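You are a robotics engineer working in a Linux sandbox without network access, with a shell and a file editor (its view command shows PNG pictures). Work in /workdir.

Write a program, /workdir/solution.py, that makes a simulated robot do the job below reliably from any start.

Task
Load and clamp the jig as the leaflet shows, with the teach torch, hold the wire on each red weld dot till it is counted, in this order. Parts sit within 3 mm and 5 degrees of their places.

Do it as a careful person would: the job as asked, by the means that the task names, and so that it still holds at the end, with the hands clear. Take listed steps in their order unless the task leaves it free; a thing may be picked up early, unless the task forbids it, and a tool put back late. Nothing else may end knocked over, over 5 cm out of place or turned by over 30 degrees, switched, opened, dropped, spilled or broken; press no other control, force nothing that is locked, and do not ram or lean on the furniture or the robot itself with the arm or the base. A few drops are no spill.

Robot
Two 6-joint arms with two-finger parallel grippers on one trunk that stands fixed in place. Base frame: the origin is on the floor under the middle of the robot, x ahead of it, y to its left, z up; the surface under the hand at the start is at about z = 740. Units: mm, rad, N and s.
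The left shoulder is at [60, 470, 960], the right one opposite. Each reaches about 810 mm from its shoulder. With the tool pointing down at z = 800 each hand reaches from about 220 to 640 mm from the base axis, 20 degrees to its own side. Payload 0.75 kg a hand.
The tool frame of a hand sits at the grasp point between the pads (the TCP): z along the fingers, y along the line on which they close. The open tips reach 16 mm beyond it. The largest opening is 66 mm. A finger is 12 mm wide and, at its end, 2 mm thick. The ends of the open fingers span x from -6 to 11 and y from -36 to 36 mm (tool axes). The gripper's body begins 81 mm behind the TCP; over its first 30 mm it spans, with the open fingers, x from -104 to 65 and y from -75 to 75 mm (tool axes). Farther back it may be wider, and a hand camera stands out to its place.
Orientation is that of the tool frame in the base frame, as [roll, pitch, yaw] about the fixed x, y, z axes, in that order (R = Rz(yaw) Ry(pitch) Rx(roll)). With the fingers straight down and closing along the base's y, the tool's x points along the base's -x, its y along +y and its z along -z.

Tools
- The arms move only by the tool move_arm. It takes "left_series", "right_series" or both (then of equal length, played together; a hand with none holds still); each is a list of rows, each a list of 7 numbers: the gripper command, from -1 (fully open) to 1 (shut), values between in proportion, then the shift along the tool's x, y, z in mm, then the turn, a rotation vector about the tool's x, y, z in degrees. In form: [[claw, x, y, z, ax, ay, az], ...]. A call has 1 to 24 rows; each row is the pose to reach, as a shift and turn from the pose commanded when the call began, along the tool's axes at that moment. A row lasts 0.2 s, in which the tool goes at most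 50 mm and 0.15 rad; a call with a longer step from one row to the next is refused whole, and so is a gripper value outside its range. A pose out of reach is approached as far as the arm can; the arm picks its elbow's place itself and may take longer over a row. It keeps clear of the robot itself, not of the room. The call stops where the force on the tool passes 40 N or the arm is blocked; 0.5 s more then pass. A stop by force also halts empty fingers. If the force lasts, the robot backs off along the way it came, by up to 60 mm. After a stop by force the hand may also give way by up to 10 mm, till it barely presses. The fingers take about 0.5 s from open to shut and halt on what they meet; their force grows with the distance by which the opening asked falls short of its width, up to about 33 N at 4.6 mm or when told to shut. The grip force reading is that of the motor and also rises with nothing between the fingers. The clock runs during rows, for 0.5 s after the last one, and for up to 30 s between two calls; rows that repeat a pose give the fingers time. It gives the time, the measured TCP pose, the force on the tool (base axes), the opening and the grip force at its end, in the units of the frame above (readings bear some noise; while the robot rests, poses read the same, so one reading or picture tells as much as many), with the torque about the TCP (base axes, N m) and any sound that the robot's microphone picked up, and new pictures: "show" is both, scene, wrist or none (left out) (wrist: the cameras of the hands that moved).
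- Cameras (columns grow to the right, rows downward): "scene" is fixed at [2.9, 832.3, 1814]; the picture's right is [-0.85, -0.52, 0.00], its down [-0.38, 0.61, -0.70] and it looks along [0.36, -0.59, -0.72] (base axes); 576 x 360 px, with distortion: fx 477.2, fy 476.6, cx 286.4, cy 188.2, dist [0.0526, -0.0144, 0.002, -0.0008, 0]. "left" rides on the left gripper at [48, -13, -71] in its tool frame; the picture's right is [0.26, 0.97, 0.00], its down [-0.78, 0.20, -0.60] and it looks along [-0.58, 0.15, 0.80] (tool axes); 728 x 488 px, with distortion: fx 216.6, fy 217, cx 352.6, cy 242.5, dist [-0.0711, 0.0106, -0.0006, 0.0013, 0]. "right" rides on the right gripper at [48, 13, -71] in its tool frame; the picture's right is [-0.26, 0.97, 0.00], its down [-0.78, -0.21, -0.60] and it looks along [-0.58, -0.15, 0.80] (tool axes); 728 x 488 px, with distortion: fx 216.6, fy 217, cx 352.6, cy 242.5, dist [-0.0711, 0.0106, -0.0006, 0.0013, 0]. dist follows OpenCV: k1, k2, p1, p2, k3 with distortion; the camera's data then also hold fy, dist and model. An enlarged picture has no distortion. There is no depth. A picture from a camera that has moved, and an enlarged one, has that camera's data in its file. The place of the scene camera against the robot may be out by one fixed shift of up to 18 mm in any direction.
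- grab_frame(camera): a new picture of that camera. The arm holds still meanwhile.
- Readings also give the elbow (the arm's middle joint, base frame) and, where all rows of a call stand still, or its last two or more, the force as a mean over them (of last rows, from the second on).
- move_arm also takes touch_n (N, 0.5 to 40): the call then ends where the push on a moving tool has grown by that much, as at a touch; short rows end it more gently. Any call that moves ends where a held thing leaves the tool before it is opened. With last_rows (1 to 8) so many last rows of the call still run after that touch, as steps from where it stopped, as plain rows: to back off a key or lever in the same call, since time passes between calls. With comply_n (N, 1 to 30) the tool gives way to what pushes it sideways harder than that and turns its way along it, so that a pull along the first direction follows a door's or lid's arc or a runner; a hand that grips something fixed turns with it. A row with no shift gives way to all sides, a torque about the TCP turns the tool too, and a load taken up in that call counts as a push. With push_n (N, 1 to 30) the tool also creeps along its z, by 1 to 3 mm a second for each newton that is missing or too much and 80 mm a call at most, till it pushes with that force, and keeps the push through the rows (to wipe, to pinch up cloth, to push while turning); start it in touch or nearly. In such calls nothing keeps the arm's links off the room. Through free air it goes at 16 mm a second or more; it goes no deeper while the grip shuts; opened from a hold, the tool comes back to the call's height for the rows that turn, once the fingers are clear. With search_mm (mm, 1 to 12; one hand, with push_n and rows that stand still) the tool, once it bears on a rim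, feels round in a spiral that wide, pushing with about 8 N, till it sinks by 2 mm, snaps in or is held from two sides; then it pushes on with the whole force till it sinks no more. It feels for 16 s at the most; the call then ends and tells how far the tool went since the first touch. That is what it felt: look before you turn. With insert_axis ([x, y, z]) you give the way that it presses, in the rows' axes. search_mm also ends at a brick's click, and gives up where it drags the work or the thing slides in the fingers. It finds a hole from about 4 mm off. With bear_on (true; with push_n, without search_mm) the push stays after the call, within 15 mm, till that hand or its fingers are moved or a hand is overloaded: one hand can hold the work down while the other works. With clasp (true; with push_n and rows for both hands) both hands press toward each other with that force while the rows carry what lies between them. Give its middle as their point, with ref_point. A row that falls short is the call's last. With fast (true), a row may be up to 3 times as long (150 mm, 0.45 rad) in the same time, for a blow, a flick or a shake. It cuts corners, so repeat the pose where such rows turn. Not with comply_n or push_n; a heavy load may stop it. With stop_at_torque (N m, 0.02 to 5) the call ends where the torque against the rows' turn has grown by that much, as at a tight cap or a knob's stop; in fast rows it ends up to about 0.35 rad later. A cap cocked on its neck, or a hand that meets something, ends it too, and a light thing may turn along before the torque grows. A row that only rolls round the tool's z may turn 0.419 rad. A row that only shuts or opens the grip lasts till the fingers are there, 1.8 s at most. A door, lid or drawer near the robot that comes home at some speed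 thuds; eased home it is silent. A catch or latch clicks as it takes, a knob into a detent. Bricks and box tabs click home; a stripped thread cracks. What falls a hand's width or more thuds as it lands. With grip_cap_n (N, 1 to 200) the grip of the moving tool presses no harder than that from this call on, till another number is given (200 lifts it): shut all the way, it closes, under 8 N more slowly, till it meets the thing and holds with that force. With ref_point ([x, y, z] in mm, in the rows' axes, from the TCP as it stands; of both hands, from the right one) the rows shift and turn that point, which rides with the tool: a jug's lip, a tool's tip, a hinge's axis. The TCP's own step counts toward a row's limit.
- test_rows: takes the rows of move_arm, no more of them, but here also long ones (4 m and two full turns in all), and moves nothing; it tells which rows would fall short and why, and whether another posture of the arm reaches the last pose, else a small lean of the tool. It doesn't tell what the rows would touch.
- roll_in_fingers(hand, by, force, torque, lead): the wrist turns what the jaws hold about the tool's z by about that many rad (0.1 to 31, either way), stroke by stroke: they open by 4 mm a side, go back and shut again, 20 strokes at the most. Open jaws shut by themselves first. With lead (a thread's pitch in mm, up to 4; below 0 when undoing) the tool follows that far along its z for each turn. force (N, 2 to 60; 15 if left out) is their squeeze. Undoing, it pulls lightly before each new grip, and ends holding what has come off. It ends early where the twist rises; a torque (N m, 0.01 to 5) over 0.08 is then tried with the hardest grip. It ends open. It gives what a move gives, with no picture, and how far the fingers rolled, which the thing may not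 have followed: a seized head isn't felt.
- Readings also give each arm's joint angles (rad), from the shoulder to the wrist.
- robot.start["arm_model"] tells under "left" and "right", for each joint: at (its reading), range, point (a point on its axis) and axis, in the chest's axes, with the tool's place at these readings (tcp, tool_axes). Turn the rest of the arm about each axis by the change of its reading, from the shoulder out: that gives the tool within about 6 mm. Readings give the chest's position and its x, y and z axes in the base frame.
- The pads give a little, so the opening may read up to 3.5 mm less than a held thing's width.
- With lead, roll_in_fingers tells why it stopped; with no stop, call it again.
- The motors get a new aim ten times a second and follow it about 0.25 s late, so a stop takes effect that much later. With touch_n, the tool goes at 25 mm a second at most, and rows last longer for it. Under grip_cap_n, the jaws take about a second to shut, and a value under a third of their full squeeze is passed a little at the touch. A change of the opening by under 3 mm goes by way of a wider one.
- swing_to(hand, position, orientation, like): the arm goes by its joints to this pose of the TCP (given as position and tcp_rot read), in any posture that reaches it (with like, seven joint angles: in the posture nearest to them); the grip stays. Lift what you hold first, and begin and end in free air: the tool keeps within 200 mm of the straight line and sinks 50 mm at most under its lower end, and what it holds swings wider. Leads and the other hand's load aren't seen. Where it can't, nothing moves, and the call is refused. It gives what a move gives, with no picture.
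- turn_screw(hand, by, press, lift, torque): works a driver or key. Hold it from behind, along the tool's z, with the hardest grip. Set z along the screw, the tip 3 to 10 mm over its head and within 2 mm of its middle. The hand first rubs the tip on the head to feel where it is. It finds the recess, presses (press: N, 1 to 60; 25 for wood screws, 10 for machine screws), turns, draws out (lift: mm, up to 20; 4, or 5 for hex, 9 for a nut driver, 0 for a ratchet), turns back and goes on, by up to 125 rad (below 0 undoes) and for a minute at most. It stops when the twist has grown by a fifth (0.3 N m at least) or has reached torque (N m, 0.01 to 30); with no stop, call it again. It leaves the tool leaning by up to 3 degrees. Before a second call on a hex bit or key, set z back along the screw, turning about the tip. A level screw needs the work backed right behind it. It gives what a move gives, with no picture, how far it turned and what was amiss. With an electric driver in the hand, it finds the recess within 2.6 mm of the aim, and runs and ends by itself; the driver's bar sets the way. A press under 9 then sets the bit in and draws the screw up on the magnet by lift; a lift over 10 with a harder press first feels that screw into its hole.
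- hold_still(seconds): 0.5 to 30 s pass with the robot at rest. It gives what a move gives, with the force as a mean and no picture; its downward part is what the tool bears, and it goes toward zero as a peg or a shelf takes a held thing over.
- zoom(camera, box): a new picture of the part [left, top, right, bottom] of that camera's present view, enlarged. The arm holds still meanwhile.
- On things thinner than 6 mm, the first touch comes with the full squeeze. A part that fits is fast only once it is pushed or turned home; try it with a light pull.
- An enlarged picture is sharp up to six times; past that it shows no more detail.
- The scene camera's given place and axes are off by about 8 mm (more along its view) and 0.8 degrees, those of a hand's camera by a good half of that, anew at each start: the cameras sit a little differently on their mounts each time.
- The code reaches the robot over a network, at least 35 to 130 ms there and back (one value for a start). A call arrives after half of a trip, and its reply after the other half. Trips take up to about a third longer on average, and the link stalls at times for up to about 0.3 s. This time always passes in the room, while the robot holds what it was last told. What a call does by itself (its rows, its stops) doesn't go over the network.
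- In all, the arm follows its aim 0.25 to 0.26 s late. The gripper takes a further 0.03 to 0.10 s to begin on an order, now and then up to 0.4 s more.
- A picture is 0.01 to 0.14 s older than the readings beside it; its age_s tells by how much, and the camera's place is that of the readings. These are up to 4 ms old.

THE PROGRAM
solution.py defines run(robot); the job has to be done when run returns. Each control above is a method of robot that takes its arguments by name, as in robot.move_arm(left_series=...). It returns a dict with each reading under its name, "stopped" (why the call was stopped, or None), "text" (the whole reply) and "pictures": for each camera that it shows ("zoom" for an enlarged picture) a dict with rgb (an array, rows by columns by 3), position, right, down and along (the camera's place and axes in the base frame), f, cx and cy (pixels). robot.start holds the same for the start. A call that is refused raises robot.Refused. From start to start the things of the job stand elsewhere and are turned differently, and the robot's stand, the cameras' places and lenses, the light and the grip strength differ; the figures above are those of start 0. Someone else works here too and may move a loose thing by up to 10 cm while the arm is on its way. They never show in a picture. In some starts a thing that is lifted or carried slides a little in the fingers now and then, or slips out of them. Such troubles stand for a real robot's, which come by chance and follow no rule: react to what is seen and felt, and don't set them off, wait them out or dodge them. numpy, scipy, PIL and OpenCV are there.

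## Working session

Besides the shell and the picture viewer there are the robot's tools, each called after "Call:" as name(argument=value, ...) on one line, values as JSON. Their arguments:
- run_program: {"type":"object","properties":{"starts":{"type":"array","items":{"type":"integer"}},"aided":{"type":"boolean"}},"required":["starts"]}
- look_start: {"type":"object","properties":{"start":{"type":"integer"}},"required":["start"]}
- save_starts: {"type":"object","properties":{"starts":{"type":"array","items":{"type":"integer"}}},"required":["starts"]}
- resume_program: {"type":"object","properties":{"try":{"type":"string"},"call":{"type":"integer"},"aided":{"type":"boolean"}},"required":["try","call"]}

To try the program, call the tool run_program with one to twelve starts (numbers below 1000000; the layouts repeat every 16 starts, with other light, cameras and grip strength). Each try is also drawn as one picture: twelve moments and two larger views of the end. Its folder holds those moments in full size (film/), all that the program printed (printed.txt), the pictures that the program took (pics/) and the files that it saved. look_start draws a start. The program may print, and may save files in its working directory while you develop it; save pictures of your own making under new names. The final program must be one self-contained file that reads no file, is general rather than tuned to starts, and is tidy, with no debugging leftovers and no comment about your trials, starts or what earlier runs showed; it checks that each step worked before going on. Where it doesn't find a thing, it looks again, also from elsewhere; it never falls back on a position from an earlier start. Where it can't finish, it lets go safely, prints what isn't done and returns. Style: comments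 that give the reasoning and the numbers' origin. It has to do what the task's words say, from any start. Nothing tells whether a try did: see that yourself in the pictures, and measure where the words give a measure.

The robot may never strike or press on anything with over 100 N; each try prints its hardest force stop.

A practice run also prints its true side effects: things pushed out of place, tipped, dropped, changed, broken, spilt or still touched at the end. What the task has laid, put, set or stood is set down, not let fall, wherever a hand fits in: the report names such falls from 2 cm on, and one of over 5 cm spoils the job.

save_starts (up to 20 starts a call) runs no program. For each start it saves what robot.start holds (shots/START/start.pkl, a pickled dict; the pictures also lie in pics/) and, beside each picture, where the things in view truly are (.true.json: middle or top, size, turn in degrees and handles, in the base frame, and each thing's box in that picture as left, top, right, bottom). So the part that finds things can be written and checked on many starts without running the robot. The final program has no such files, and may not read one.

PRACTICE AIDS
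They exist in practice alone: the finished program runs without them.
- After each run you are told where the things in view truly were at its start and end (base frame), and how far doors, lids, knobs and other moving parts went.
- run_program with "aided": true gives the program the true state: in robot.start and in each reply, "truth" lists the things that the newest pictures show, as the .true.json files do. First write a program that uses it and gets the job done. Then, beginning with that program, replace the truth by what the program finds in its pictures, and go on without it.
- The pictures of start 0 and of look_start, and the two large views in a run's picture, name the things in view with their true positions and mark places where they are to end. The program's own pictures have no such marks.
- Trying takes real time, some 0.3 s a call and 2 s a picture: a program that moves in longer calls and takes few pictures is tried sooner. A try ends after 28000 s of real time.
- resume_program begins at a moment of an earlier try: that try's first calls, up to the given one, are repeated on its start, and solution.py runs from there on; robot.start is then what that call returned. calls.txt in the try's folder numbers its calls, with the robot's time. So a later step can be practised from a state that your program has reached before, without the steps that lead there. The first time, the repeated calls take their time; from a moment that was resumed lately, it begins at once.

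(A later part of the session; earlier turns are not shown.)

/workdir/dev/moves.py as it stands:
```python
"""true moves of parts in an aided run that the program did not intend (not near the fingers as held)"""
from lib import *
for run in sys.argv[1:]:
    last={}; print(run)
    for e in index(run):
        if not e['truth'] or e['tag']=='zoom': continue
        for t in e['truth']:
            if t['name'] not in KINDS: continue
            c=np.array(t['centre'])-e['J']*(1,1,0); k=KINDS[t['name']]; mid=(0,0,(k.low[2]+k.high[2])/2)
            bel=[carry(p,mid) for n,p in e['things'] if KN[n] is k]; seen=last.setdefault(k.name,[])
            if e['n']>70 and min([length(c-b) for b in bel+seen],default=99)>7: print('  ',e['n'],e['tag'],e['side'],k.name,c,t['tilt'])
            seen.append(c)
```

Call:
run_program(starts=[130,134,137,138,139,142,143], aided=true)

```text
start 130: the program ran to its end; ended at 915 s after 330 calls; force stops 0; side effects: wj rail1 is still touched; picture: runs/020_start130/film.png
truly, at the start (base frame, mm): long frame rail middle [469.0, 173.0, 752.0], turned 3.0 degrees; long frame rail middle [475.0, 224.0, 752.0], turned -1.0 degrees; marked cross tube middle [340.0, 368.0, 752.0], turned -144.0 degrees; plain cross tube middle [568.0, 362.0, 752.0], turned -30.0 degrees; marked cross tube middle [679.0, 225.0, 752.0], turned 72.0 degrees; weld bush middle [646.0, -129.0, 758.0], turned 176.0 degrees; weld bush middle [307.0, -133.0, 758.0], turned -107.0 degrees; weld bush middle [500.0, -323.0, 749.0], turned 161.0 degrees; locating pin middle [673.0, -173.0, 769.0], turned 102.0 degrees; locating pin middle [574.0, -470.0, 769.0], turned 129.0 degrees; locating pin middle [328.0, -434.0, 769.0], turned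 -172.0 degrees; teach torch middle [495.0, -385.0, 816.0], turned -180.0 degrees; small weld jig middle [480.0, -40.0, 770.0], turned -90.0 degrees; first jig toggle clamp middle [358.0, 2.0, 795.0], turned to 100.0 degrees (shut 0.0, open 100.0); second jig toggle clamp middle [358.0, -82.0, 795.0], turned to 100.0 degrees (shut 0.0, open 100.0); third jig toggle clamp middle [602.0, 2.0, 795.0], turned to 100.0 degrees (shut 0.0, open 100.0)
truly, at the end (base frame, mm): long frame rail middle [240.0, -33.0, 808.0], turned -141.0 degrees; long frame rail middle [538.0, -41.0, 768.0], turned -90.0 degrees; marked cross tube middle [340.0, 368.0, 752.0], turned -144.0 degrees; plain cross tube middle [568.0, 362.0, 752.0], turned -30.0 degrees; marked cross tube middle [679.0, 225.0, 752.0], turned 72.0 degrees; weld bush middle [315.0, -189.0, 758.0], turned -109.0 degrees; weld bush middle [646.0, -129.0, 758.0], turned 176.0 degrees; weld bush middle [307.0, -133.0, 758.0], turned -107.0 degrees; weld bush middle [500.0, -323.0, 749.0], turned 161.0 degrees; locating pin middle [673.0, -173.0, 769.0], turned 102.0 degrees; locating pin middle [574.0, -470.0, 769.0], turned 129.0 degrees; locating pin middle [328.0, -434.0, 769.0], turned -172.0 degrees; teach torch middle [495.0, -385.0, 816.0], turned -180.0 degrees; small weld jig middle [480.0, -40.0, 770.0], turned -90.0 degrees; second jig toggle clamp middle [358.0, -82.0, 795.0], turned to 100.0 degrees (shut 0.0, open 100.0); first jig toggle clamp middle [358.0, 2.0, 795.0], turned to 100.0 degrees (shut 0.0, open 100.0)
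truly, parts that move: first jig toggle clamp turns from 0 (shut) to 100 (open) degrees: 100 at the start, 100 to 100 on the way, 100 at the end; second jig toggle clamp turns from 0 (shut) to 100 (open) degrees: 100 at the start, 100 to 100 on the way, 100 at the end; third jig toggle clamp turns from 0 (shut) to 100 (open) degrees: 100 at the start, 100 to 100 on the way, 100 at the end; fourth jig toggle clamp turns from 0 (shut) to 100 (open) degrees: 100 at the start, 100 to 100 on the way, 100 at the end

start 134: the program ran to its end; ended at 1353 s after 819 calls; force stops 0; side effects: none; picture: runs/020_start134/film.png
truly, at the start (base frame, mm): long frame rail middle [495.0, 132.0, 752.0], turned -3.0 degrees; long frame rail middle [473.0, 204.0, 752.0], turned -11.0 degrees; marked cross tube middle [427.0, 380.0, 752.0], turned 41.0 degrees; plain cross tube middle [553.0, 358.0, 752.0], turned -123.0 degrees; marked cross tube middle [660.0, 298.0, 752.0], turned 153.0 degrees; weld bush middle [546.0, -72.0, 774.0], turned 96.0 degrees; weld bush middle [517.0, -155.0, 774.0], turned 90.0 degrees; weld bush middle [529.0, -215.0, 774.0], turned -20.0 degrees; weld bush middle [470.0, -175.0, 774.0], turned 27.0 degrees; locating pin middle [353.0, -279.0, 769.0], turned -159.0 degrees; locating pin middle [703.0, -176.0, 769.0], turned 155.0 degrees; locating pin middle [735.0, -250.0, 769.0], turned 8.0 degrees; teach torch middle [545.0, -435.0, 816.0], turned -180.0 degrees; small weld jig middle [530.0, -90.0, 770.0], turned -90.0 degrees; first jig toggle clamp middle [408.0, -48.0, 795.0], turned to 100.0 degrees (shut 0.0, open 100.0); second jig toggle clamp middle [408.0, -132.0, 795.0], turned to 100.0 degrees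 (shut 0.0, open 100.0)
truly, at the end (base frame, mm): long frame rail middle [588.0, -89.0, 768.0], turned -90.0 degrees; long frame rail middle [473.0, -89.0, 768.0], turned -90.0 degrees; marked cross tube middle [531.0, -207.0, 768.0], turned -180.0 degrees; plain cross tube middle [530.0, -90.0, 768.0], turned 0.0 degrees; marked cross tube middle [530.0, 27.0, 768.0], turned 180.0 degrees; weld bush middle [588.0, -7.0, 775.0], turned 80.0 degrees; weld bush middle [588.0, -171.0, 775.0], turned -141.0 degrees; weld bush middle [473.0, -171.0, 775.0], turned 36.0 degrees; weld bush middle [473.0, -8.0, 775.0], turned 165.0 degrees; locating pin middle [530.0, -208.0, 773.0], turned -159.0 degrees; locating pin middle [530.0, 27.0, 773.0], turned -152.0 degrees; locating pin middle [530.0, -90.0, 773.0], turned 95.0 degrees; teach torch middle [545.0, -436.0, 816.0], turned -178.0 degrees; small weld jig middle [530.0, -90.0, 770.0], turned -90.0 degrees; second jig toggle clamp middle [439.0, -132.0, 815.0], turned to -0.0 degrees (shut 0.0, open 100.0); first jig toggle clamp middle [439.0, -48.0, 815.0], turned to -0.0 degrees (shut 0.0, open 100.0)
truly, parts that move: first jig toggle clamp turns from 0 (shut) to 100 (open) degrees: 100 at the start, -0 to 100 on the way, -0 at the end; second jig toggle clamp turns from 0 (shut) to 100 (open) degrees: 100 at the start, -0 to 100 on the way, -0 at the end; fourth jig toggle clamp turns from 0 (shut) to 100 (open) degrees: 100 at the start, -0 to 100 on the way, -0 at the end; third jig toggle clamp turns from 0 (shut) to 100 (open) degrees: 100 at the start, -0 to 100 on the way, -0 at the end

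start 137: the program ran to its end; ended at 1126 s after 675 calls; force stops 0; side effects: none; picture: runs/020_start137/film.png
truly, at the start (base frame, mm): long frame rail middle [319.0, -128.0, 752.0], turned 95.0 degrees; long frame rail middle [405.0, 316.0, 752.0], turned -139.0 degrees; marked cross tube middle [627.0, 55.0, 752.0], turned 100.0 degrees; plain cross tube middle [609.0, 252.0, 752.0], turned -130.0 degrees; marked cross tube middle [383.0, 74.0, 752.0], turned 17.0 degrees; weld bush middle [492.0, -128.0, 774.0], turned -113.0 degrees; weld bush middle [383.0, -218.0, 774.0], turned -131.0 degrees; weld bush middle [684.0, -224.0, 758.0], turned -121.0 degrees; weld bush middle [333.0, -302.0, 758.0], turned -15.0 degrees; locating pin middle [643.0, -78.0, 769.0], turned 149.0 degrees; locating pin middle [621.0, -244.0, 769.0], turned 50.0 degrees; locating pin middle [539.0, -330.0, 769.0], turned -98.0 degrees; teach torch middle [495.0, -485.0, 816.0], turned -180.0 degrees; small weld jig middle [480.0, -140.0, 770.0], turned -90.0 degrees; first jig toggle clamp middle [358.0, -98.0, 795.0], turned to 99.6 degrees (shut 0.0, open 100.0); second jig toggle clamp middle [358.0, -182.0, 795.0], turned to 99.6 degrees (shut 0.0, open 100.0)
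truly, at the end (base frame, mm): long frame rail middle [538.0, -140.0, 768.0], turned 90.0 degrees; long frame rail middle [422.0, -140.0, 768.0], turned -90.0 degrees; marked cross tube middle [480.0, -258.0, 768.0], turned -180.0 degrees; plain cross tube middle [480.0, -139.0, 768.0], turned 0.0 degrees; marked cross tube middle [480.0, -23.0, 768.0], turned 0.0 degrees; weld bush middle [423.0, -222.0, 775.0], turned 140.0 degrees; weld bush middle [422.0, -59.0, 775.0], turned -87.0 degrees; weld bush middle [538.0, -58.0, 775.0], turned -168.0 degrees; weld bush middle [537.0, -222.0, 775.0], turned -4.0 degrees; locating pin middle [480.0, -22.0, 773.0], turned 127.0 degrees; locating pin middle [480.0, -140.0, 773.0], turned -45.0 degrees; locating pin middle [480.0, -258.0, 773.0], turned 137.0 degrees; teach torch middle [496.0, -486.0, 816.0], turned -178.0 degrees; small weld jig middle [480.0, -140.0, 770.0], turned -90.0 degrees; second jig toggle clamp middle [389.0, -182.0, 815.0], turned to -0.0 degrees (shut 0.0, open 100.0); first jig toggle clamp middle [389.0, -98.0, 815.0], turned to -0.0 degrees (shut 0.0, open 100.0)
truly, parts that move: first jig toggle clamp turns from 0 (shut) to 100 (open) degrees: 99.6 at the start, -0 to 100 on the way, -0 at the end; second jig toggle clamp turns from 0 (shut) to 100 (open) degrees: 99.6 at the start, -0 to 100 on the way, -0 at the end; fourth jig toggle clamp turns from 0 (shut) to 100 (open) degrees: 100 at the start, 0.3 to 100 on the way, 0.3 at the end; third jig toggle clamp turns from 0 (shut) to 100 (open) degrees: 100 at the start, -0 to 100 on the way, -0 at the end

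start 138: the program ran to its end; ended at 1211 s after 683 calls; force stops 0; side effects: none; picture: runs/020_start138/film.png
truly, at the start (base frame, mm): long frame rail middle [413.0, 328.0, 752.0], turned 176.0 degrees; long frame rail middle [501.0, 419.0, 752.0], turned -7.0 degrees; marked cross tube middle [582.0, 547.0, 752.0], turned 147.0 degrees; plain cross tube middle [379.0, 536.0, 752.0], turned -8.0 degrees; marked cross tube middle [290.0, 439.0, 752.0], turned 83.0 degrees; weld bush middle [483.0, 6.0, 774.0], turned -50.0 degrees; weld bush middle [486.0, 54.0, 774.0], turned 66.0 degrees; weld bush middle [495.0, 191.0, 774.0], turned -92.0 degrees; locating pin middle [540.0, -178.0, 769.0], turned -98.0 degrees; locating pin middle [597.0, 3.0, 769.0], turned -119.0 degrees; locating pin middle [625.0, -60.0, 769.0], turned 62.0 degrees; teach torch middle [445.0, -235.0, 816.0], turned -180.0 degrees; small weld jig middle [430.0, 110.0, 770.0], turned -90.0 degrees; first jig toggle clamp middle [308.0, 152.0, 795.0], turned to 100.0 degrees (shut 0.0, open 100.0); second jig toggle clamp middle [308.0, 68.0, 795.0], turned to 100.0 degrees (shut 0.0, open 100.0); third jig toggle clamp middle [552.0, 152.0, 795.0], turned to 100.0 degrees (shut 0.0, open 100.0)
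truly, at the end (base frame, mm): long frame rail middle [487.0, 110.0, 768.0], turned -90.0 degrees; long frame rail middle [372.0, 110.0, 768.0], turned -90.0 degrees; marked cross tube middle [430.0, -8.0, 768.0], turned -180.0 degrees; plain cross tube middle [430.0, 110.0, 768.0], turned 0.0 degrees; marked cross tube middle [430.0, 228.0, 768.0], turned -180.0 degrees; weld bush middle [372.0, 28.0, 775.0], turned -27.0 degrees; weld bush middle [372.0, 192.0, 775.0], turned 65.0 degrees; weld bush middle [487.0, 193.0, 775.0], turned -101.0 degrees; weld bush middle [487.0, 28.0, 775.0], turned -28.0 degrees; locating pin middle [430.0, -8.0, 773.0], turned 45.0 degrees; locating pin middle [430.0, 228.0, 773.0], turned -8.0 degrees; locating pin middle [430.0, 110.0, 773.0], turned 114.0 degrees; teach torch middle [444.0, -236.0, 816.0], turned -180.0 degrees; small weld jig middle [430.0, 110.0, 770.0], turned -90.0 degrees; first jig toggle clamp middle [339.0, 152.0, 815.0], turned to -0.0 degrees (shut 0.0, open 100.0); second jig toggle clamp middle [339.0, 68.0, 815.0], turned to -0.0 degrees (shut 0.0, open 100.0)
truly, parts that move: first jig toggle clamp turns from 0 (shut) to 100 (open) degrees: 100 at the start, -0 to 100 on the way, -0 at the end; second jig toggle clamp turns from 0 (shut) to 100 (open) degrees: 100 at the start, -0 to 100 on the way, -0 at the end; third jig toggle clamp turns from 0 (shut) to 100 (open) degrees: 100 at the start, 0.1 to 100 on the way, 0.1 at the end; fourth jig toggle clamp turns from 0 (shut) to 100 (open) degrees: 100 at the start, -0 to 100 on the way, -0 at the end

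start 139: the program ran to its end; ended at 1140 s after 647 calls; force stops 0; side effects: none; picture: runs/020_start139/film.png
truly, at the start (base frame, mm): long frame rail middle [555.0, -17.0, 752.0], turned -180.0 degrees; long frame rail middle [428.0, 68.0, 752.0], turned 9.0 degrees; marked cross tube middle [305.0, -140.0, 752.0], turned -91.0 degrees; plain cross tube middle [397.0, 222.0, 752.0], turned -115.0 degrees; marked cross tube middle [496.0, 182.0, 752.0], turned -79.0 degrees; weld bush middle [478.0, -443.0, 758.0], turned -170.0 degrees; weld bush middle [312.0, -558.0, 758.0], turned -162.0 degrees; weld bush middle [671.0, -358.0, 749.0], turned -4.0 degrees; locating pin middle [391.0, -527.0, 769.0], turned -128.0 degrees; locating pin middle [695.0, -328.0, 769.0], turned -64.0 degrees; locating pin middle [371.0, -659.0, 769.0], turned -117.0 degrees; teach torch middle [495.0, -585.0, 816.0], turned -180.0 degrees; small weld jig middle [480.0, -240.0, 770.0], turned -90.0 degrees; first jig toggle clamp middle [358.0, -198.0, 795.0], turned to 100.0 degrees (shut 0.0, open 100.0); second jig toggle clamp middle [358.0, -282.0, 795.0], turned to 100.0 degrees (shut 0.0, open 100.0); fourth jig toggle clamp middle [602.0, -282.0, 795.0], turned to 100.0 degrees (shut 0.0, open 100.0)
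truly, at the end (base frame, mm): long frame rail middle [538.0, -240.0, 768.0], turned -90.0 degrees; long frame rail middle [422.0, -240.0, 768.0], turned 90.0 degrees; marked cross tube middle [480.0, -123.0, 768.0], turned 180.0 degrees; plain cross tube middle [480.0, -240.0, 768.0], turned 0.0 degrees; marked cross tube middle [480.0, -357.0, 768.0], turned 0.0 degrees; weld bush middle [422.0, -158.0, 775.0], turned 112.0 degrees; weld bush middle [422.0, -322.0, 775.0], turned -94.0 degrees; weld bush middle [537.0, -158.0, 775.0], turned -141.0 degrees; weld bush middle [538.0, -322.0, 775.0], turned -111.0 degrees; locating pin middle [480.0, -240.0, 773.0], turned -23.0 degrees; locating pin middle [480.0, -122.0, 773.0], turned 46.0 degrees; locating pin middle [480.0, -357.0, 773.0], turned -48.0 degrees; teach torch middle [496.0, -586.0, 816.0], turned -179.0 degrees; small weld jig middle [480.0, -240.0, 770.0], turned -90.0 degrees; first jig toggle clamp middle [389.0, -198.0, 815.0], turned to -0.0 degrees (shut 0.0, open 100.0); second jig toggle clamp middle [389.0, -282.0, 815.0], turned to -0.0 degrees (shut 0.0, open 100.0)
truly, parts that move: first jig toggle clamp turns from 0 (shut) to 100 (open) degrees: 100 at the start, -0 to 100 on the way, -0 at the end; second jig toggle clamp turns from 0 (shut) to 100 (open) degrees: 100 at the start, -0 to 100 on the way, -0 at the end; fourth jig toggle clamp turns from 0 (shut) to 100 (open) degrees: 100 at the start, -0 to 100 on the way, -0 at the end; third jig toggle clamp turns from 0 (shut) to 100 (open) degrees: 100 at the start, -0 to 100 on the way, -0 at the end

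start 142: the program ran to its end; ended at 1163 s after 662 calls; force stops 0; side effects: none; picture: runs/020_start142/film.png
truly, at the start (base frame, mm): long frame rail middle [580.0, 461.0, 752.0], turned -163.0 degrees; long frame rail middle [548.0, 321.0, 752.0], turned 171.0 degrees; marked cross tube middle [386.0, 470.0, 752.0], turned 135.0 degrees; plain cross tube middle [310.0, 194.0, 752.0], turned -56.0 degrees; marked cross tube middle [359.0, 325.0, 752.0], turned -139.0 degrees; weld bush middle [516.0, 53.0, 774.0], turned -45.0 degrees; weld bush middle [344.0, -77.0, 758.0], turned -180.0 degrees; weld bush middle [325.0, 49.0, 758.0], turned -48.0 degrees; weld bush middle [590.0, 67.0, 774.0], turned 61.0 degrees; locating pin middle [325.0, -233.0, 769.0], turned 102.0 degrees; locating pin middle [579.0, -388.0, 769.0], turned -24.0 degrees; locating pin middle [666.0, -41.0, 769.0], turned -123.0 degrees; teach torch middle [495.0, -285.0, 816.0], turned -180.0 degrees; small weld jig middle [480.0, 60.0, 770.0], turned -90.0 degrees; first jig toggle clamp middle [358.0, 102.0, 795.0], turned to 100.0 degrees (shut 0.0, open 100.0); second jig toggle clamp middle [358.0, 18.0, 795.0], turned to 100.0 degrees (shut 0.0, open 100.0)
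truly, at the end (base frame, mm): long frame rail middle [422.0, 60.0, 768.0], turned 90.0 degrees; long frame rail middle [538.0, 60.0, 768.0], turned 90.0 degrees; marked cross tube middle [480.0, -57.0, 768.0], turned 0.0 degrees; plain cross tube middle [480.0, 60.0, 768.0], turned -180.0 degrees; marked cross tube middle [480.0, 178.0, 768.0], turned -180.0 degrees; weld bush middle [422.0, -22.0, 775.0], turned 93.0 degrees; weld bush middle [538.0, -21.0, 775.0], turned -154.0 degrees; weld bush middle [422.0, 141.0, 775.0], turned -32.0 degrees; weld bush middle [538.0, 142.0, 775.0], turned 37.0 degrees; locating pin middle [480.0, 60.0, 773.0], turned -118.0 degrees; locating pin middle [480.0, -57.0, 773.0], turned -40.0 degrees; locating pin middle [480.0, 178.0, 773.0], turned 81.0 degrees; teach torch middle [498.0, -284.0, 816.0], turned -180.0 degrees; small weld jig middle [480.0, 60.0, 770.0], turned -90.0 degrees; first jig toggle clamp middle [389.0, 102.0, 815.0], turned to -0.0 degrees (shut 0.0, open 100.0); second jig toggle clamp middle [389.0, 18.0, 815.0], turned to -0.0 degrees (shut 0.0, open 100.0)
truly, parts that move: first jig toggle clamp turns from 0 (shut) to 100 (open) degrees: 100 at the start, -0 to 100 on the way, -0 at the end; second jig toggle clamp turns from 0 (shut) to 100 (open) degrees: 100 at the start, -0 to 100 on the way, -0 at the end; fourth jig toggle clamp turns from 0 (shut) to 100 (open) degrees: 100 at the start, -0 to 100 on the way, -0 at the end; third jig toggle clamp turns from 0 (shut) to 100 (open) degrees: 100 at the start, -0 to 100 on the way, -0 at the end

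start 143: the program ran to its end; ended at 1237 s after 635 calls; force stops 0; side effects: none; picture: runs/020_start143/film.png
truly, at the start (base frame, mm): long frame rail middle [409.0, 84.0, 752.0], turned 177.0 degrees; long frame rail middle [512.0, 271.0, 752.0], turned 63.0 degrees; marked cross tube middle [316.0, 152.0, 752.0], turned 4.0 degrees; plain cross tube middle [313.0, 248.0, 752.0], turned 159.0 degrees; marked cross tube middle [603.0, -21.0, 752.0], turned 119.0 degrees; weld bush middle [485.0, -609.0, 758.0], turned -146.0 degrees; weld bush middle [617.0, -353.0, 758.0], turned -24.0 degrees; weld bush middle [375.0, -176.0, 774.0], turned 25.0 degrees; locating pin middle [658.0, -318.0, 769.0], turned -14.0 degrees; locating pin middle [359.0, -491.0, 769.0], turned -95.0 degrees; locating pin middle [603.0, -267.0, 769.0], turned 127.0 degrees; teach torch middle [445.0, -535.0, 816.0], turned -180.0 degrees; small weld jig middle [430.0, -190.0, 770.0], turned -90.0 degrees; first jig toggle clamp middle [308.0, -148.0, 795.0], turned to 100.0 degrees (shut 0.0, open 100.0); second jig toggle clamp middle [308.0, -232.0, 795.0], turned to 100.0 degrees (shut 0.0, open 100.0); third jig toggle clamp middle [552.0, -148.0, 795.0], turned to 100.0 degrees (shut 0.0, open 100.0)
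truly, at the end (base frame, mm): long frame rail middle [224.0, 2.0, 752.0], turned 90.0 degrees; long frame rail middle [512.0, 271.0, 752.0], turned 63.0 degrees; marked cross tube middle [316.0, 152.0, 752.0], turned 4.0 degrees; plain cross tube middle [313.0, 248.0, 752.0], turned 159.0 degrees; marked cross tube middle [603.0, -21.0, 752.0], turned 119.0 degrees; weld bush middle [485.0, -609.0, 758.0], turned -146.0 degrees; weld bush middle [617.0, -353.0, 758.0], turned -24.0 degrees; weld bush middle [589.0, -311.0, 758.0], turned -148.0 degrees; weld bush middle [266.0, -100.0, 758.0], turned 105.0 degrees; locating pin middle [658.0, -318.0, 769.0], turned -14.0 degrees; locating pin middle [359.0, -491.0, 769.0], turned -95.0 degrees; locating pin middle [603.0, -267.0, 769.0], turned 127.0 degrees; teach torch middle [445.0, -535.0, 816.0], turned -180.0 degrees; small weld jig middle [430.0, -190.0, 770.0], turned -90.0 degrees; second jig toggle clamp middle [308.0, -232.0, 795.0], turned to 100.0 degrees (shut 0.0, open 100.0); first jig toggle clamp middle [308.0, -148.0, 795.0], turned to 100.0 degrees (shut 0.0, open 100.0)
truly, parts that move: first jig toggle clamp turns from 0 (shut) to 100 (open) degrees: 100 at the start, 100 to 100 on the way, 100 at the end; second jig toggle clamp turns from 0 (shut) to 100 (open) degrees: 100 at the start, 100 to 100 on the way, 100 at the end; third jig toggle clamp turns from 0 (shut) to 100 (open) degrees: 100 at the start, 100 to 100 on the way, 100 at the end; fourth jig toggle clamp turns from 0 (shut) to 100 (open) degrees: 100 at the start, 100 to 100 on the way, 100 at the end
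```

```bash
cd /workdir/dev; export OMP_NUM_THREADS=1 OPENBLAS_NUM_THREADS=1; for s in 134 137 138 139 142; do echo == $s; ./lg 020_start$s | grep -E "PRINT|stopped|body|DRAG|NONE" | cut -c1-170; python moves.py 020_start$s; done; ./lg 020_start130 | cut -c1-200 | head -75
```

```text
== 134
819 PRINT The jig is loaded and clamped, and all four dots are counted.
020_start134
== 137
675 PRINT The jig is loaded and clamped, and all four dots are counted.
020_start137
== 138
402 MOVE bush [150 -77 750] tilt 80 NONE
429 MOVE bush [150 -77 750] tilt 80 NONE
429 DRAG right [151.8 -72.7 759.4] [152.5 -106.7 759.4]
478 PRINT Trying again: the bush is not where it was.
683 PRINT The jig is loaded and clamped, and all four dots are counted.
020_start138
   301 check_grip right pin [  1.   1. 821.] 0
   445 look_at left bush [144. -94. 749.] 80
   476 examine right bush [-158. -163.  749.] 80
== 139
202 PRINT Trying again: the marked tube is not where it was.
647 PRINT The jig is loaded and clamped, and all four dots are counted.
020_start139
   201 examine left marked tube [ 95. 420. 752.] 0
== 142
662 PRINT The jig is loaded and clamped, and all four dots are counted.
020_start142
16 spot left c(0.82 6.1) zooms 7 bu[164 -88]T[-1.9 0.9 0] 0/0 bu[61 -36]T[-1.6 1.1 0] 0/0 bu[-173 -92]T[-.3 1.4 0] 0/0 pi[191 -132]T[-1.7 .9 0] 0/0 ma[-139 406]T[.9 -2.1 0] 0/0 ra[-12 212]T[-.6 -1.2 0
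23 spot right c(0.87 4.4) zooms 2 bu[20 -289]T[-.1 .3 -.3] 80/80 pi[-152 -394]T[-.2 -.1 0] 0/0
26 spot right c(0.88 1.1) zooms 1 pi[94 -429]T[.3 .8 0] 0/0
31 spot left c(0.90 2.0) zooms 1
45 spot left c(0.79 2.8) zooms 1
57 spot left c(- 0.0) zooms 2 ma[200 262]T[.8 -3.4 0] 0/0 pl[87 400]T[-.8 -1.9 0] 0/0
57 MOVE bush [61 -36 780] tilt 0 r-20 -> [-165 -150 764] cost 8
62 exam c(0.88 1.7) 0.78 mv 1.9 T[-.1 -.1 0] 0/0
77 grip c(0.88 0.9) 0.86/2 mv 1.7 [-165.3 -149.7 778.6] T[1.7 -.7 .6] 0/0
81 MOVE rail [-12 212 752] tilt 0 l+42@45 -> [58 0 768] cost 12
86 exam c(0.77 2.7) 0.59 mv 24.4 T[-20.7 -54.3 -1.7] 89/0
86 MOVE rail [-26 210 751] tilt 89 l-90@0 -> [-165 165 870] cost 17
90 exam c(0.79 1.1) 0.71 mv 9.9 T[-29.1 -55 0] 90/0
90 MOVE rail [-34 209 752] tilt 90 l-90@0 -> [-165 165 870] cost 18
93 exam c(0.81 0.2) 0.72 mv 2.2 T[61 2.6 0] 90/0
105 grip c(0.76 1.7) 0.70/2 mv 3.0 [-163.8 164.1 882.8] T[-1.9 -.9 -60.2] 90/0
109 MOVE rail [-5 263 752] tilt 0 l-48@-45 -> [58 0 768] cost 13
113 exam c(0.87 0.6) 0.95 mv 1.3 T[1 -1 0] 0/0
127 grip c(0.61 1.4) 0.84/2 mv 2.7 [54.5 3.2 788.6] T[.5 1.2 -.4] 2/0
134 grip c(0.57 0.2) 0.75/2 mv 0.8 [57.9 1 771.1] T[-.1 1 .6] 1/0
139 seat c(0.59 0.1) 0.92 mv 1.0 T[0 .5 .1] 0/0
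139 MOVE rail [-165 165 870] tilt 90 r-48@-45 -> [-58 0 768] cost 8
145 exam c(0.84 0.6) 0.59 mv 2.0 T[.7 -.9 0] 90/0
157 grip c(- 0.0) 0.74/2 mv 1.7 [-57 1.6 796.3] T[0 1.6 .3] 0/0
164 grip c(- 0.0) 0.66/2 mv 0.3 [-57.2 .9 773.1] T[-.2 .9 .1] 0/0
169 seat c(0.64 0.7) 0.79 mv 17.7 T[-.1 -.3 .9] 90/0
169 MOVE rail [-57 0 769] tilt 90 l+90@45 -> [-165 96 870] cost 22
174 exam c(0.86 0.5) 0.97 mv 1.0 T[-.4 -0.9 .5] 90/0
186 grip c(0.84 0.6) 0.79/2 mv 2.1 [-167.3 95 883.6] T[1.7 1 -1.4] 89/0
190 MOVE rail [-165 96 870] tilt 90 r-48@-45 -> [-58 0 768] cost 8
195 exam c(0.84 0.2) 0.45 mv 0.0 T[5 5 0] 90/0
195 PRINT Trying again: the rail is not where it was.
204 spot left c(0.79 0.2) zooms 1
328 PRINT Stopped: no picture shows the next rail.
330 PRINT Not done: loading the jig, shutting the clamps, teaching the weld dots.
330 END 915.4 [9 2 2 2] 131 627 MB
```

```bash
cd /workdir/dev; ./lg 020_start143 | cut -c1-200 | head -70; ./lg 020_start143 | tail -4 | cut -c1-200
```

```text
17 spot left c(0.81 7.0) zooms 7 bu[186 -162]T[-.7 .8 0] 0/0 bu[26 -63]T[-1.9 2.5 0] 0/0 bu[54 -417]T[-1.4 2.4 0] 0/0 bu[-56 16]T[-1 1.7 0] 0/0 pi[-71 -299]T[-.2 2.4 0] 0/0 pi[172 -77]T[-1 .3 0] 0/0 m
22 spot right c(0.83 10.7) zooms 1 pi[227 -128]T[-.9 .1 0] 0/0
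30 spot left c(0.78 8.4) zooms 2 pl[-116 437]T[.6 -.6 0] 0/0 ra[81 461]T[-1.1 -.5 8.8] 3/0 ra[-21 272]T[.1 -1.6 0] 0/0
49 spot left c(0.71 1.6) zooms 1 ma[-114 340]T[-.5 -2.1 0] 0/0
49 MOVE bush [26 -63 780] tilt 0 r-0 -> [159 -120 764] cost 7
54 exam c(0.88 1.3) 0.90 mv 2.2 T[-.5 .8 0] 0/0
69 grip c(0.82 1.8) 0.84/2 mv 1.4 [158.9 -120 779.3] T[-.1 0 -.7] 0/1
74 MOVE bush [-56 16 780] tilt 0 r-0 -> [-165 90 764] cost 7
77 exam c(0.90 0.1) 0.91 mv 1.4 T[-.6 .3 0] 0/0
88 grip c(0.86 0.9) 0.80/2 mv 1.1 [-165.7 91.1 778.7] T[-.7 -.9 .7] 1/0
92 MOVE rail [-21 272 752] tilt 0 l-0@0 -> [-195 255 752] cost 10
96 exam c(- 0.0) 0.95 mv 3.2 T[.8 .6 0] 0/0
110 grip c(- 0.0) 0.93/2 mv 0.8 [-195.9 257.3 765.6] T[-.9 -1.7 -.4] 0/0
114 MOVE rail [-195 255 752] tilt 0 r-0@0 -> [58 0 768] cost 2
119 exam c(- 0.0) 0.64 mv 15.2 T[.7 52.7 0] 0/0
119 MOVE rail [-205 245 752] tilt 0 r-0@0 -> [58 0 768] cost 1
120 !! right hand out of reach, approached as far as the arm can: row 5 (row 5: the arm would meet the robot's body; short by 12.0 mm and 0.0 rad) 
122 exam c(0.90 1.6) 0.67 mv 1.3 T[1.2 52.6 0] 0/0
132 reach 9 [4.7 15.6] [72 49 61 6 67 -20]
132 PRINT Trying again: the right hand does not get to where it is sent.
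139 spot left c(0.85 0.2) zooms 1 ra[-206 192]T[.1 -.4 0] 0/0
139 MOVE rail [-206 192 752] tilt 0 r-0@0 -> [58 0 768] cost 1
141 !! stopped in row 20 (right hand): the arm was blocked (arm near the robot's body); the commanded pose is now the measured one 
144 exam c(0.91 0.6) 0.97 mv 1.4 T[1.4 .1 0] 0/0
152 !! right hand out of reach, approached as far as the arm can: row 2 (row 2: the arm would meet the robot's body; short by 5.0 mm and 0.0 rad) 
160 reach 9 [8.7 26.7] [70 40 81 6 54 -22]
160 PRINT Trying again: the right hand does not get to where it is sent.
166 spot left c(0.85 0.6) zooms 1 ra[-206 192]T[.3 .1 0] 0/0
166 MOVE rail [-206 192 752] tilt 0 r-0@0 -> [58 0 768] cost 1
168 !! stopped in row 21 (right hand): the arm was blocked (arm near the robot's body); the commanded pose is now the measured one 
171 exam c(0.91 0.7) 0.97 mv 1.2 T[1.5 .1 0] 0/0
178 !! right hand out of reach, approached as far as the arm can: row 2 (row 2: the arm would meet the robot's body; short by 7.0 mm and 0.0 rad) 
186 reach 9 [12.4 29.3] [70 40 80 6 54 -22]
186 PRINT Trying again: the right hand does not get to where it is sent.
192 spot left c(0.86 0.5) zooms 1 ra[-206 192]T[.4 .2 0] 0/0
192 MOVE rail [-206 192 752] tilt 0 r-0@0 -> [58 0 768] cost 1
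194 !! stopped in row 21 (right hand): the arm was blocked (arm near the robot's body); the commanded pose is now the measured one 
197 exam c(0.91 0.4) 0.97 mv 1.5 T[1.6 0 0] 0/0
200 !! right hand out of reach, approached as far as the arm can: row 2 (row 2: the arm would meet the robot's body; short by 4.0 mm and 0.0 rad) 
203 !! right hand out of reach, approached as far as the arm can: row 4 (row 4: the arm would meet the robot's body; short by 6.0 mm and 0.017 rad) 
208 reach 9 [10.9 27.2] [70 40 81 6 53 -22]
208 PRINT Trying again: the right hand does not get to where it is sent.
214 spot left c(0.87 0.2) zooms 1 ra[-206 192]T[.3 .3 0] 0/0
214 MOVE rail [-206 192 752] tilt 0 r-0@0 -> [58 0 768] cost 1
216 !! stopped in row 21 (right hand): the arm was blocked (arm near the robot's body); the commanded pose is now the measured one 
219 exam c(0.93 0.3) 0.97 mv 1.6 T[1.7 0 0] 0/0
222 !! right hand out of reach, approached as far as the arm can: row 2 (row 2: the arm would meet the robot's body; short by 8.0 mm and 0.0 rad) 
230 reach 9 [7.2 27] [70 40 81 6 55 -22]
230 PRINT Trying again: the right hand does not get to where it is sent.
236 spot left c(0.87 0.2) zooms 1 ra[-206 192]T[.3 .3 0] 0/0
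236 MOVE rail [-206 192 752] tilt 0 r-0@0 -> [58 0 768] cost 1
238 !! stopped in row 21 (right hand): the arm was blocked (arm near the robot's body); the commanded pose is now the measured one 
241 exam c(0.91 0.3) 0.97 mv 1.5 T[1.5 -.2 0] 0/0
248 !! right hand out of reach, approached as far as the arm can: row 3 (row 3: the arm would meet the robot's body; short by 8.0 mm and 0.0 rad) 
249 !! right hand out of reach, approached as far as the arm can: row 3 (row 3: the arm would meet the robot's body; short by 3.0 mm and 0.0 rad) 
256 reach 9 [8.1 22.3] [70 41 81 6 54 -22]
256 PRINT Trying again: the right hand does not get to where it is sent.
264 spot left c(0.87 0.2) zooms 1 ra[-206 192]T[.3 .3 0] 0/0
264 MOVE rail [-206 192 752] tilt 0 r-0@0 -> [58 0 768] cost 1
266 !! stopped in row 20 (right hand): the arm was blocked (arm near the robot's body); the commanded pose is now the measured one 
267 !! right hand out of reach, approached as far as the arm can: row 18 (row 18: the arm would meet the robot's body; short by 5.0 mm and 0.0 rad) 
269 exam c(0.92 0.1) 0.97 mv 1.1 T[1 .1 0] 0/0
279 !! right hand out of reach, approached as far as the arm can: row 5 (row 5: the arm would meet the robot's body; short by 9.0 mm and 0.0 rad) 
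280 !! right hand out of reach, approached as far as the arm can: row 3 (row 3: the arm would meet the robot's body; short by 6.0 mm and 0.017 rad) 
287 reach 9 [8.6 22.9] [70 41 81 6 54 -22]
287 PRINT Trying again: the right hand does not get to where it is sent.
297 spot left c(0.87 0.3) zooms 1 ra[-205 192]T[.6 .2 0] 0/0
297 MOVE rail [-205 192 752] tilt 0 r-0@0 -> [58 0 768] cost 1
299 !! stopped in row 21 (right hand): the arm was blocked (arm near the robot's body); the commanded pose is now the measured one 
302 exam c(0.91 0.3) 0.97 mv 1.4 T[1.8 -.1 0] 0/0
634 PRINT Stopped: a rail is not loaded: the right hand does not get to where it is sent.
635 PRINT Not done: loading the jig, shutting the clamps, teaching the weld dots.
635 END 1237.1 [8 5 4 0 3 4 0 3 20] 49 640 MB
```

```bash
cd /workdir; ls; wc -l src/*
```

```text
dev
log.txt
pics
runs
sheet.py
shots
solution.py
src
src_ctx10a
src_ctx3
src_ctx5
src_ctx6a
src_ctx7a
src_ctx8a
src_ctx9a
start0
v
   189 src/p1_geometry.py
   163 src/p2_models.py
   283 src/p3_vision.py
   226 src/p4_parts.py
   282 src/p5_arm.py
   231 src/p6_plan.py
   184 src/p7_cell.py
   288 src/p8_load.py
   111 src/p9_clamps.py
   191 src/pa_torch.py
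  2148 total
```

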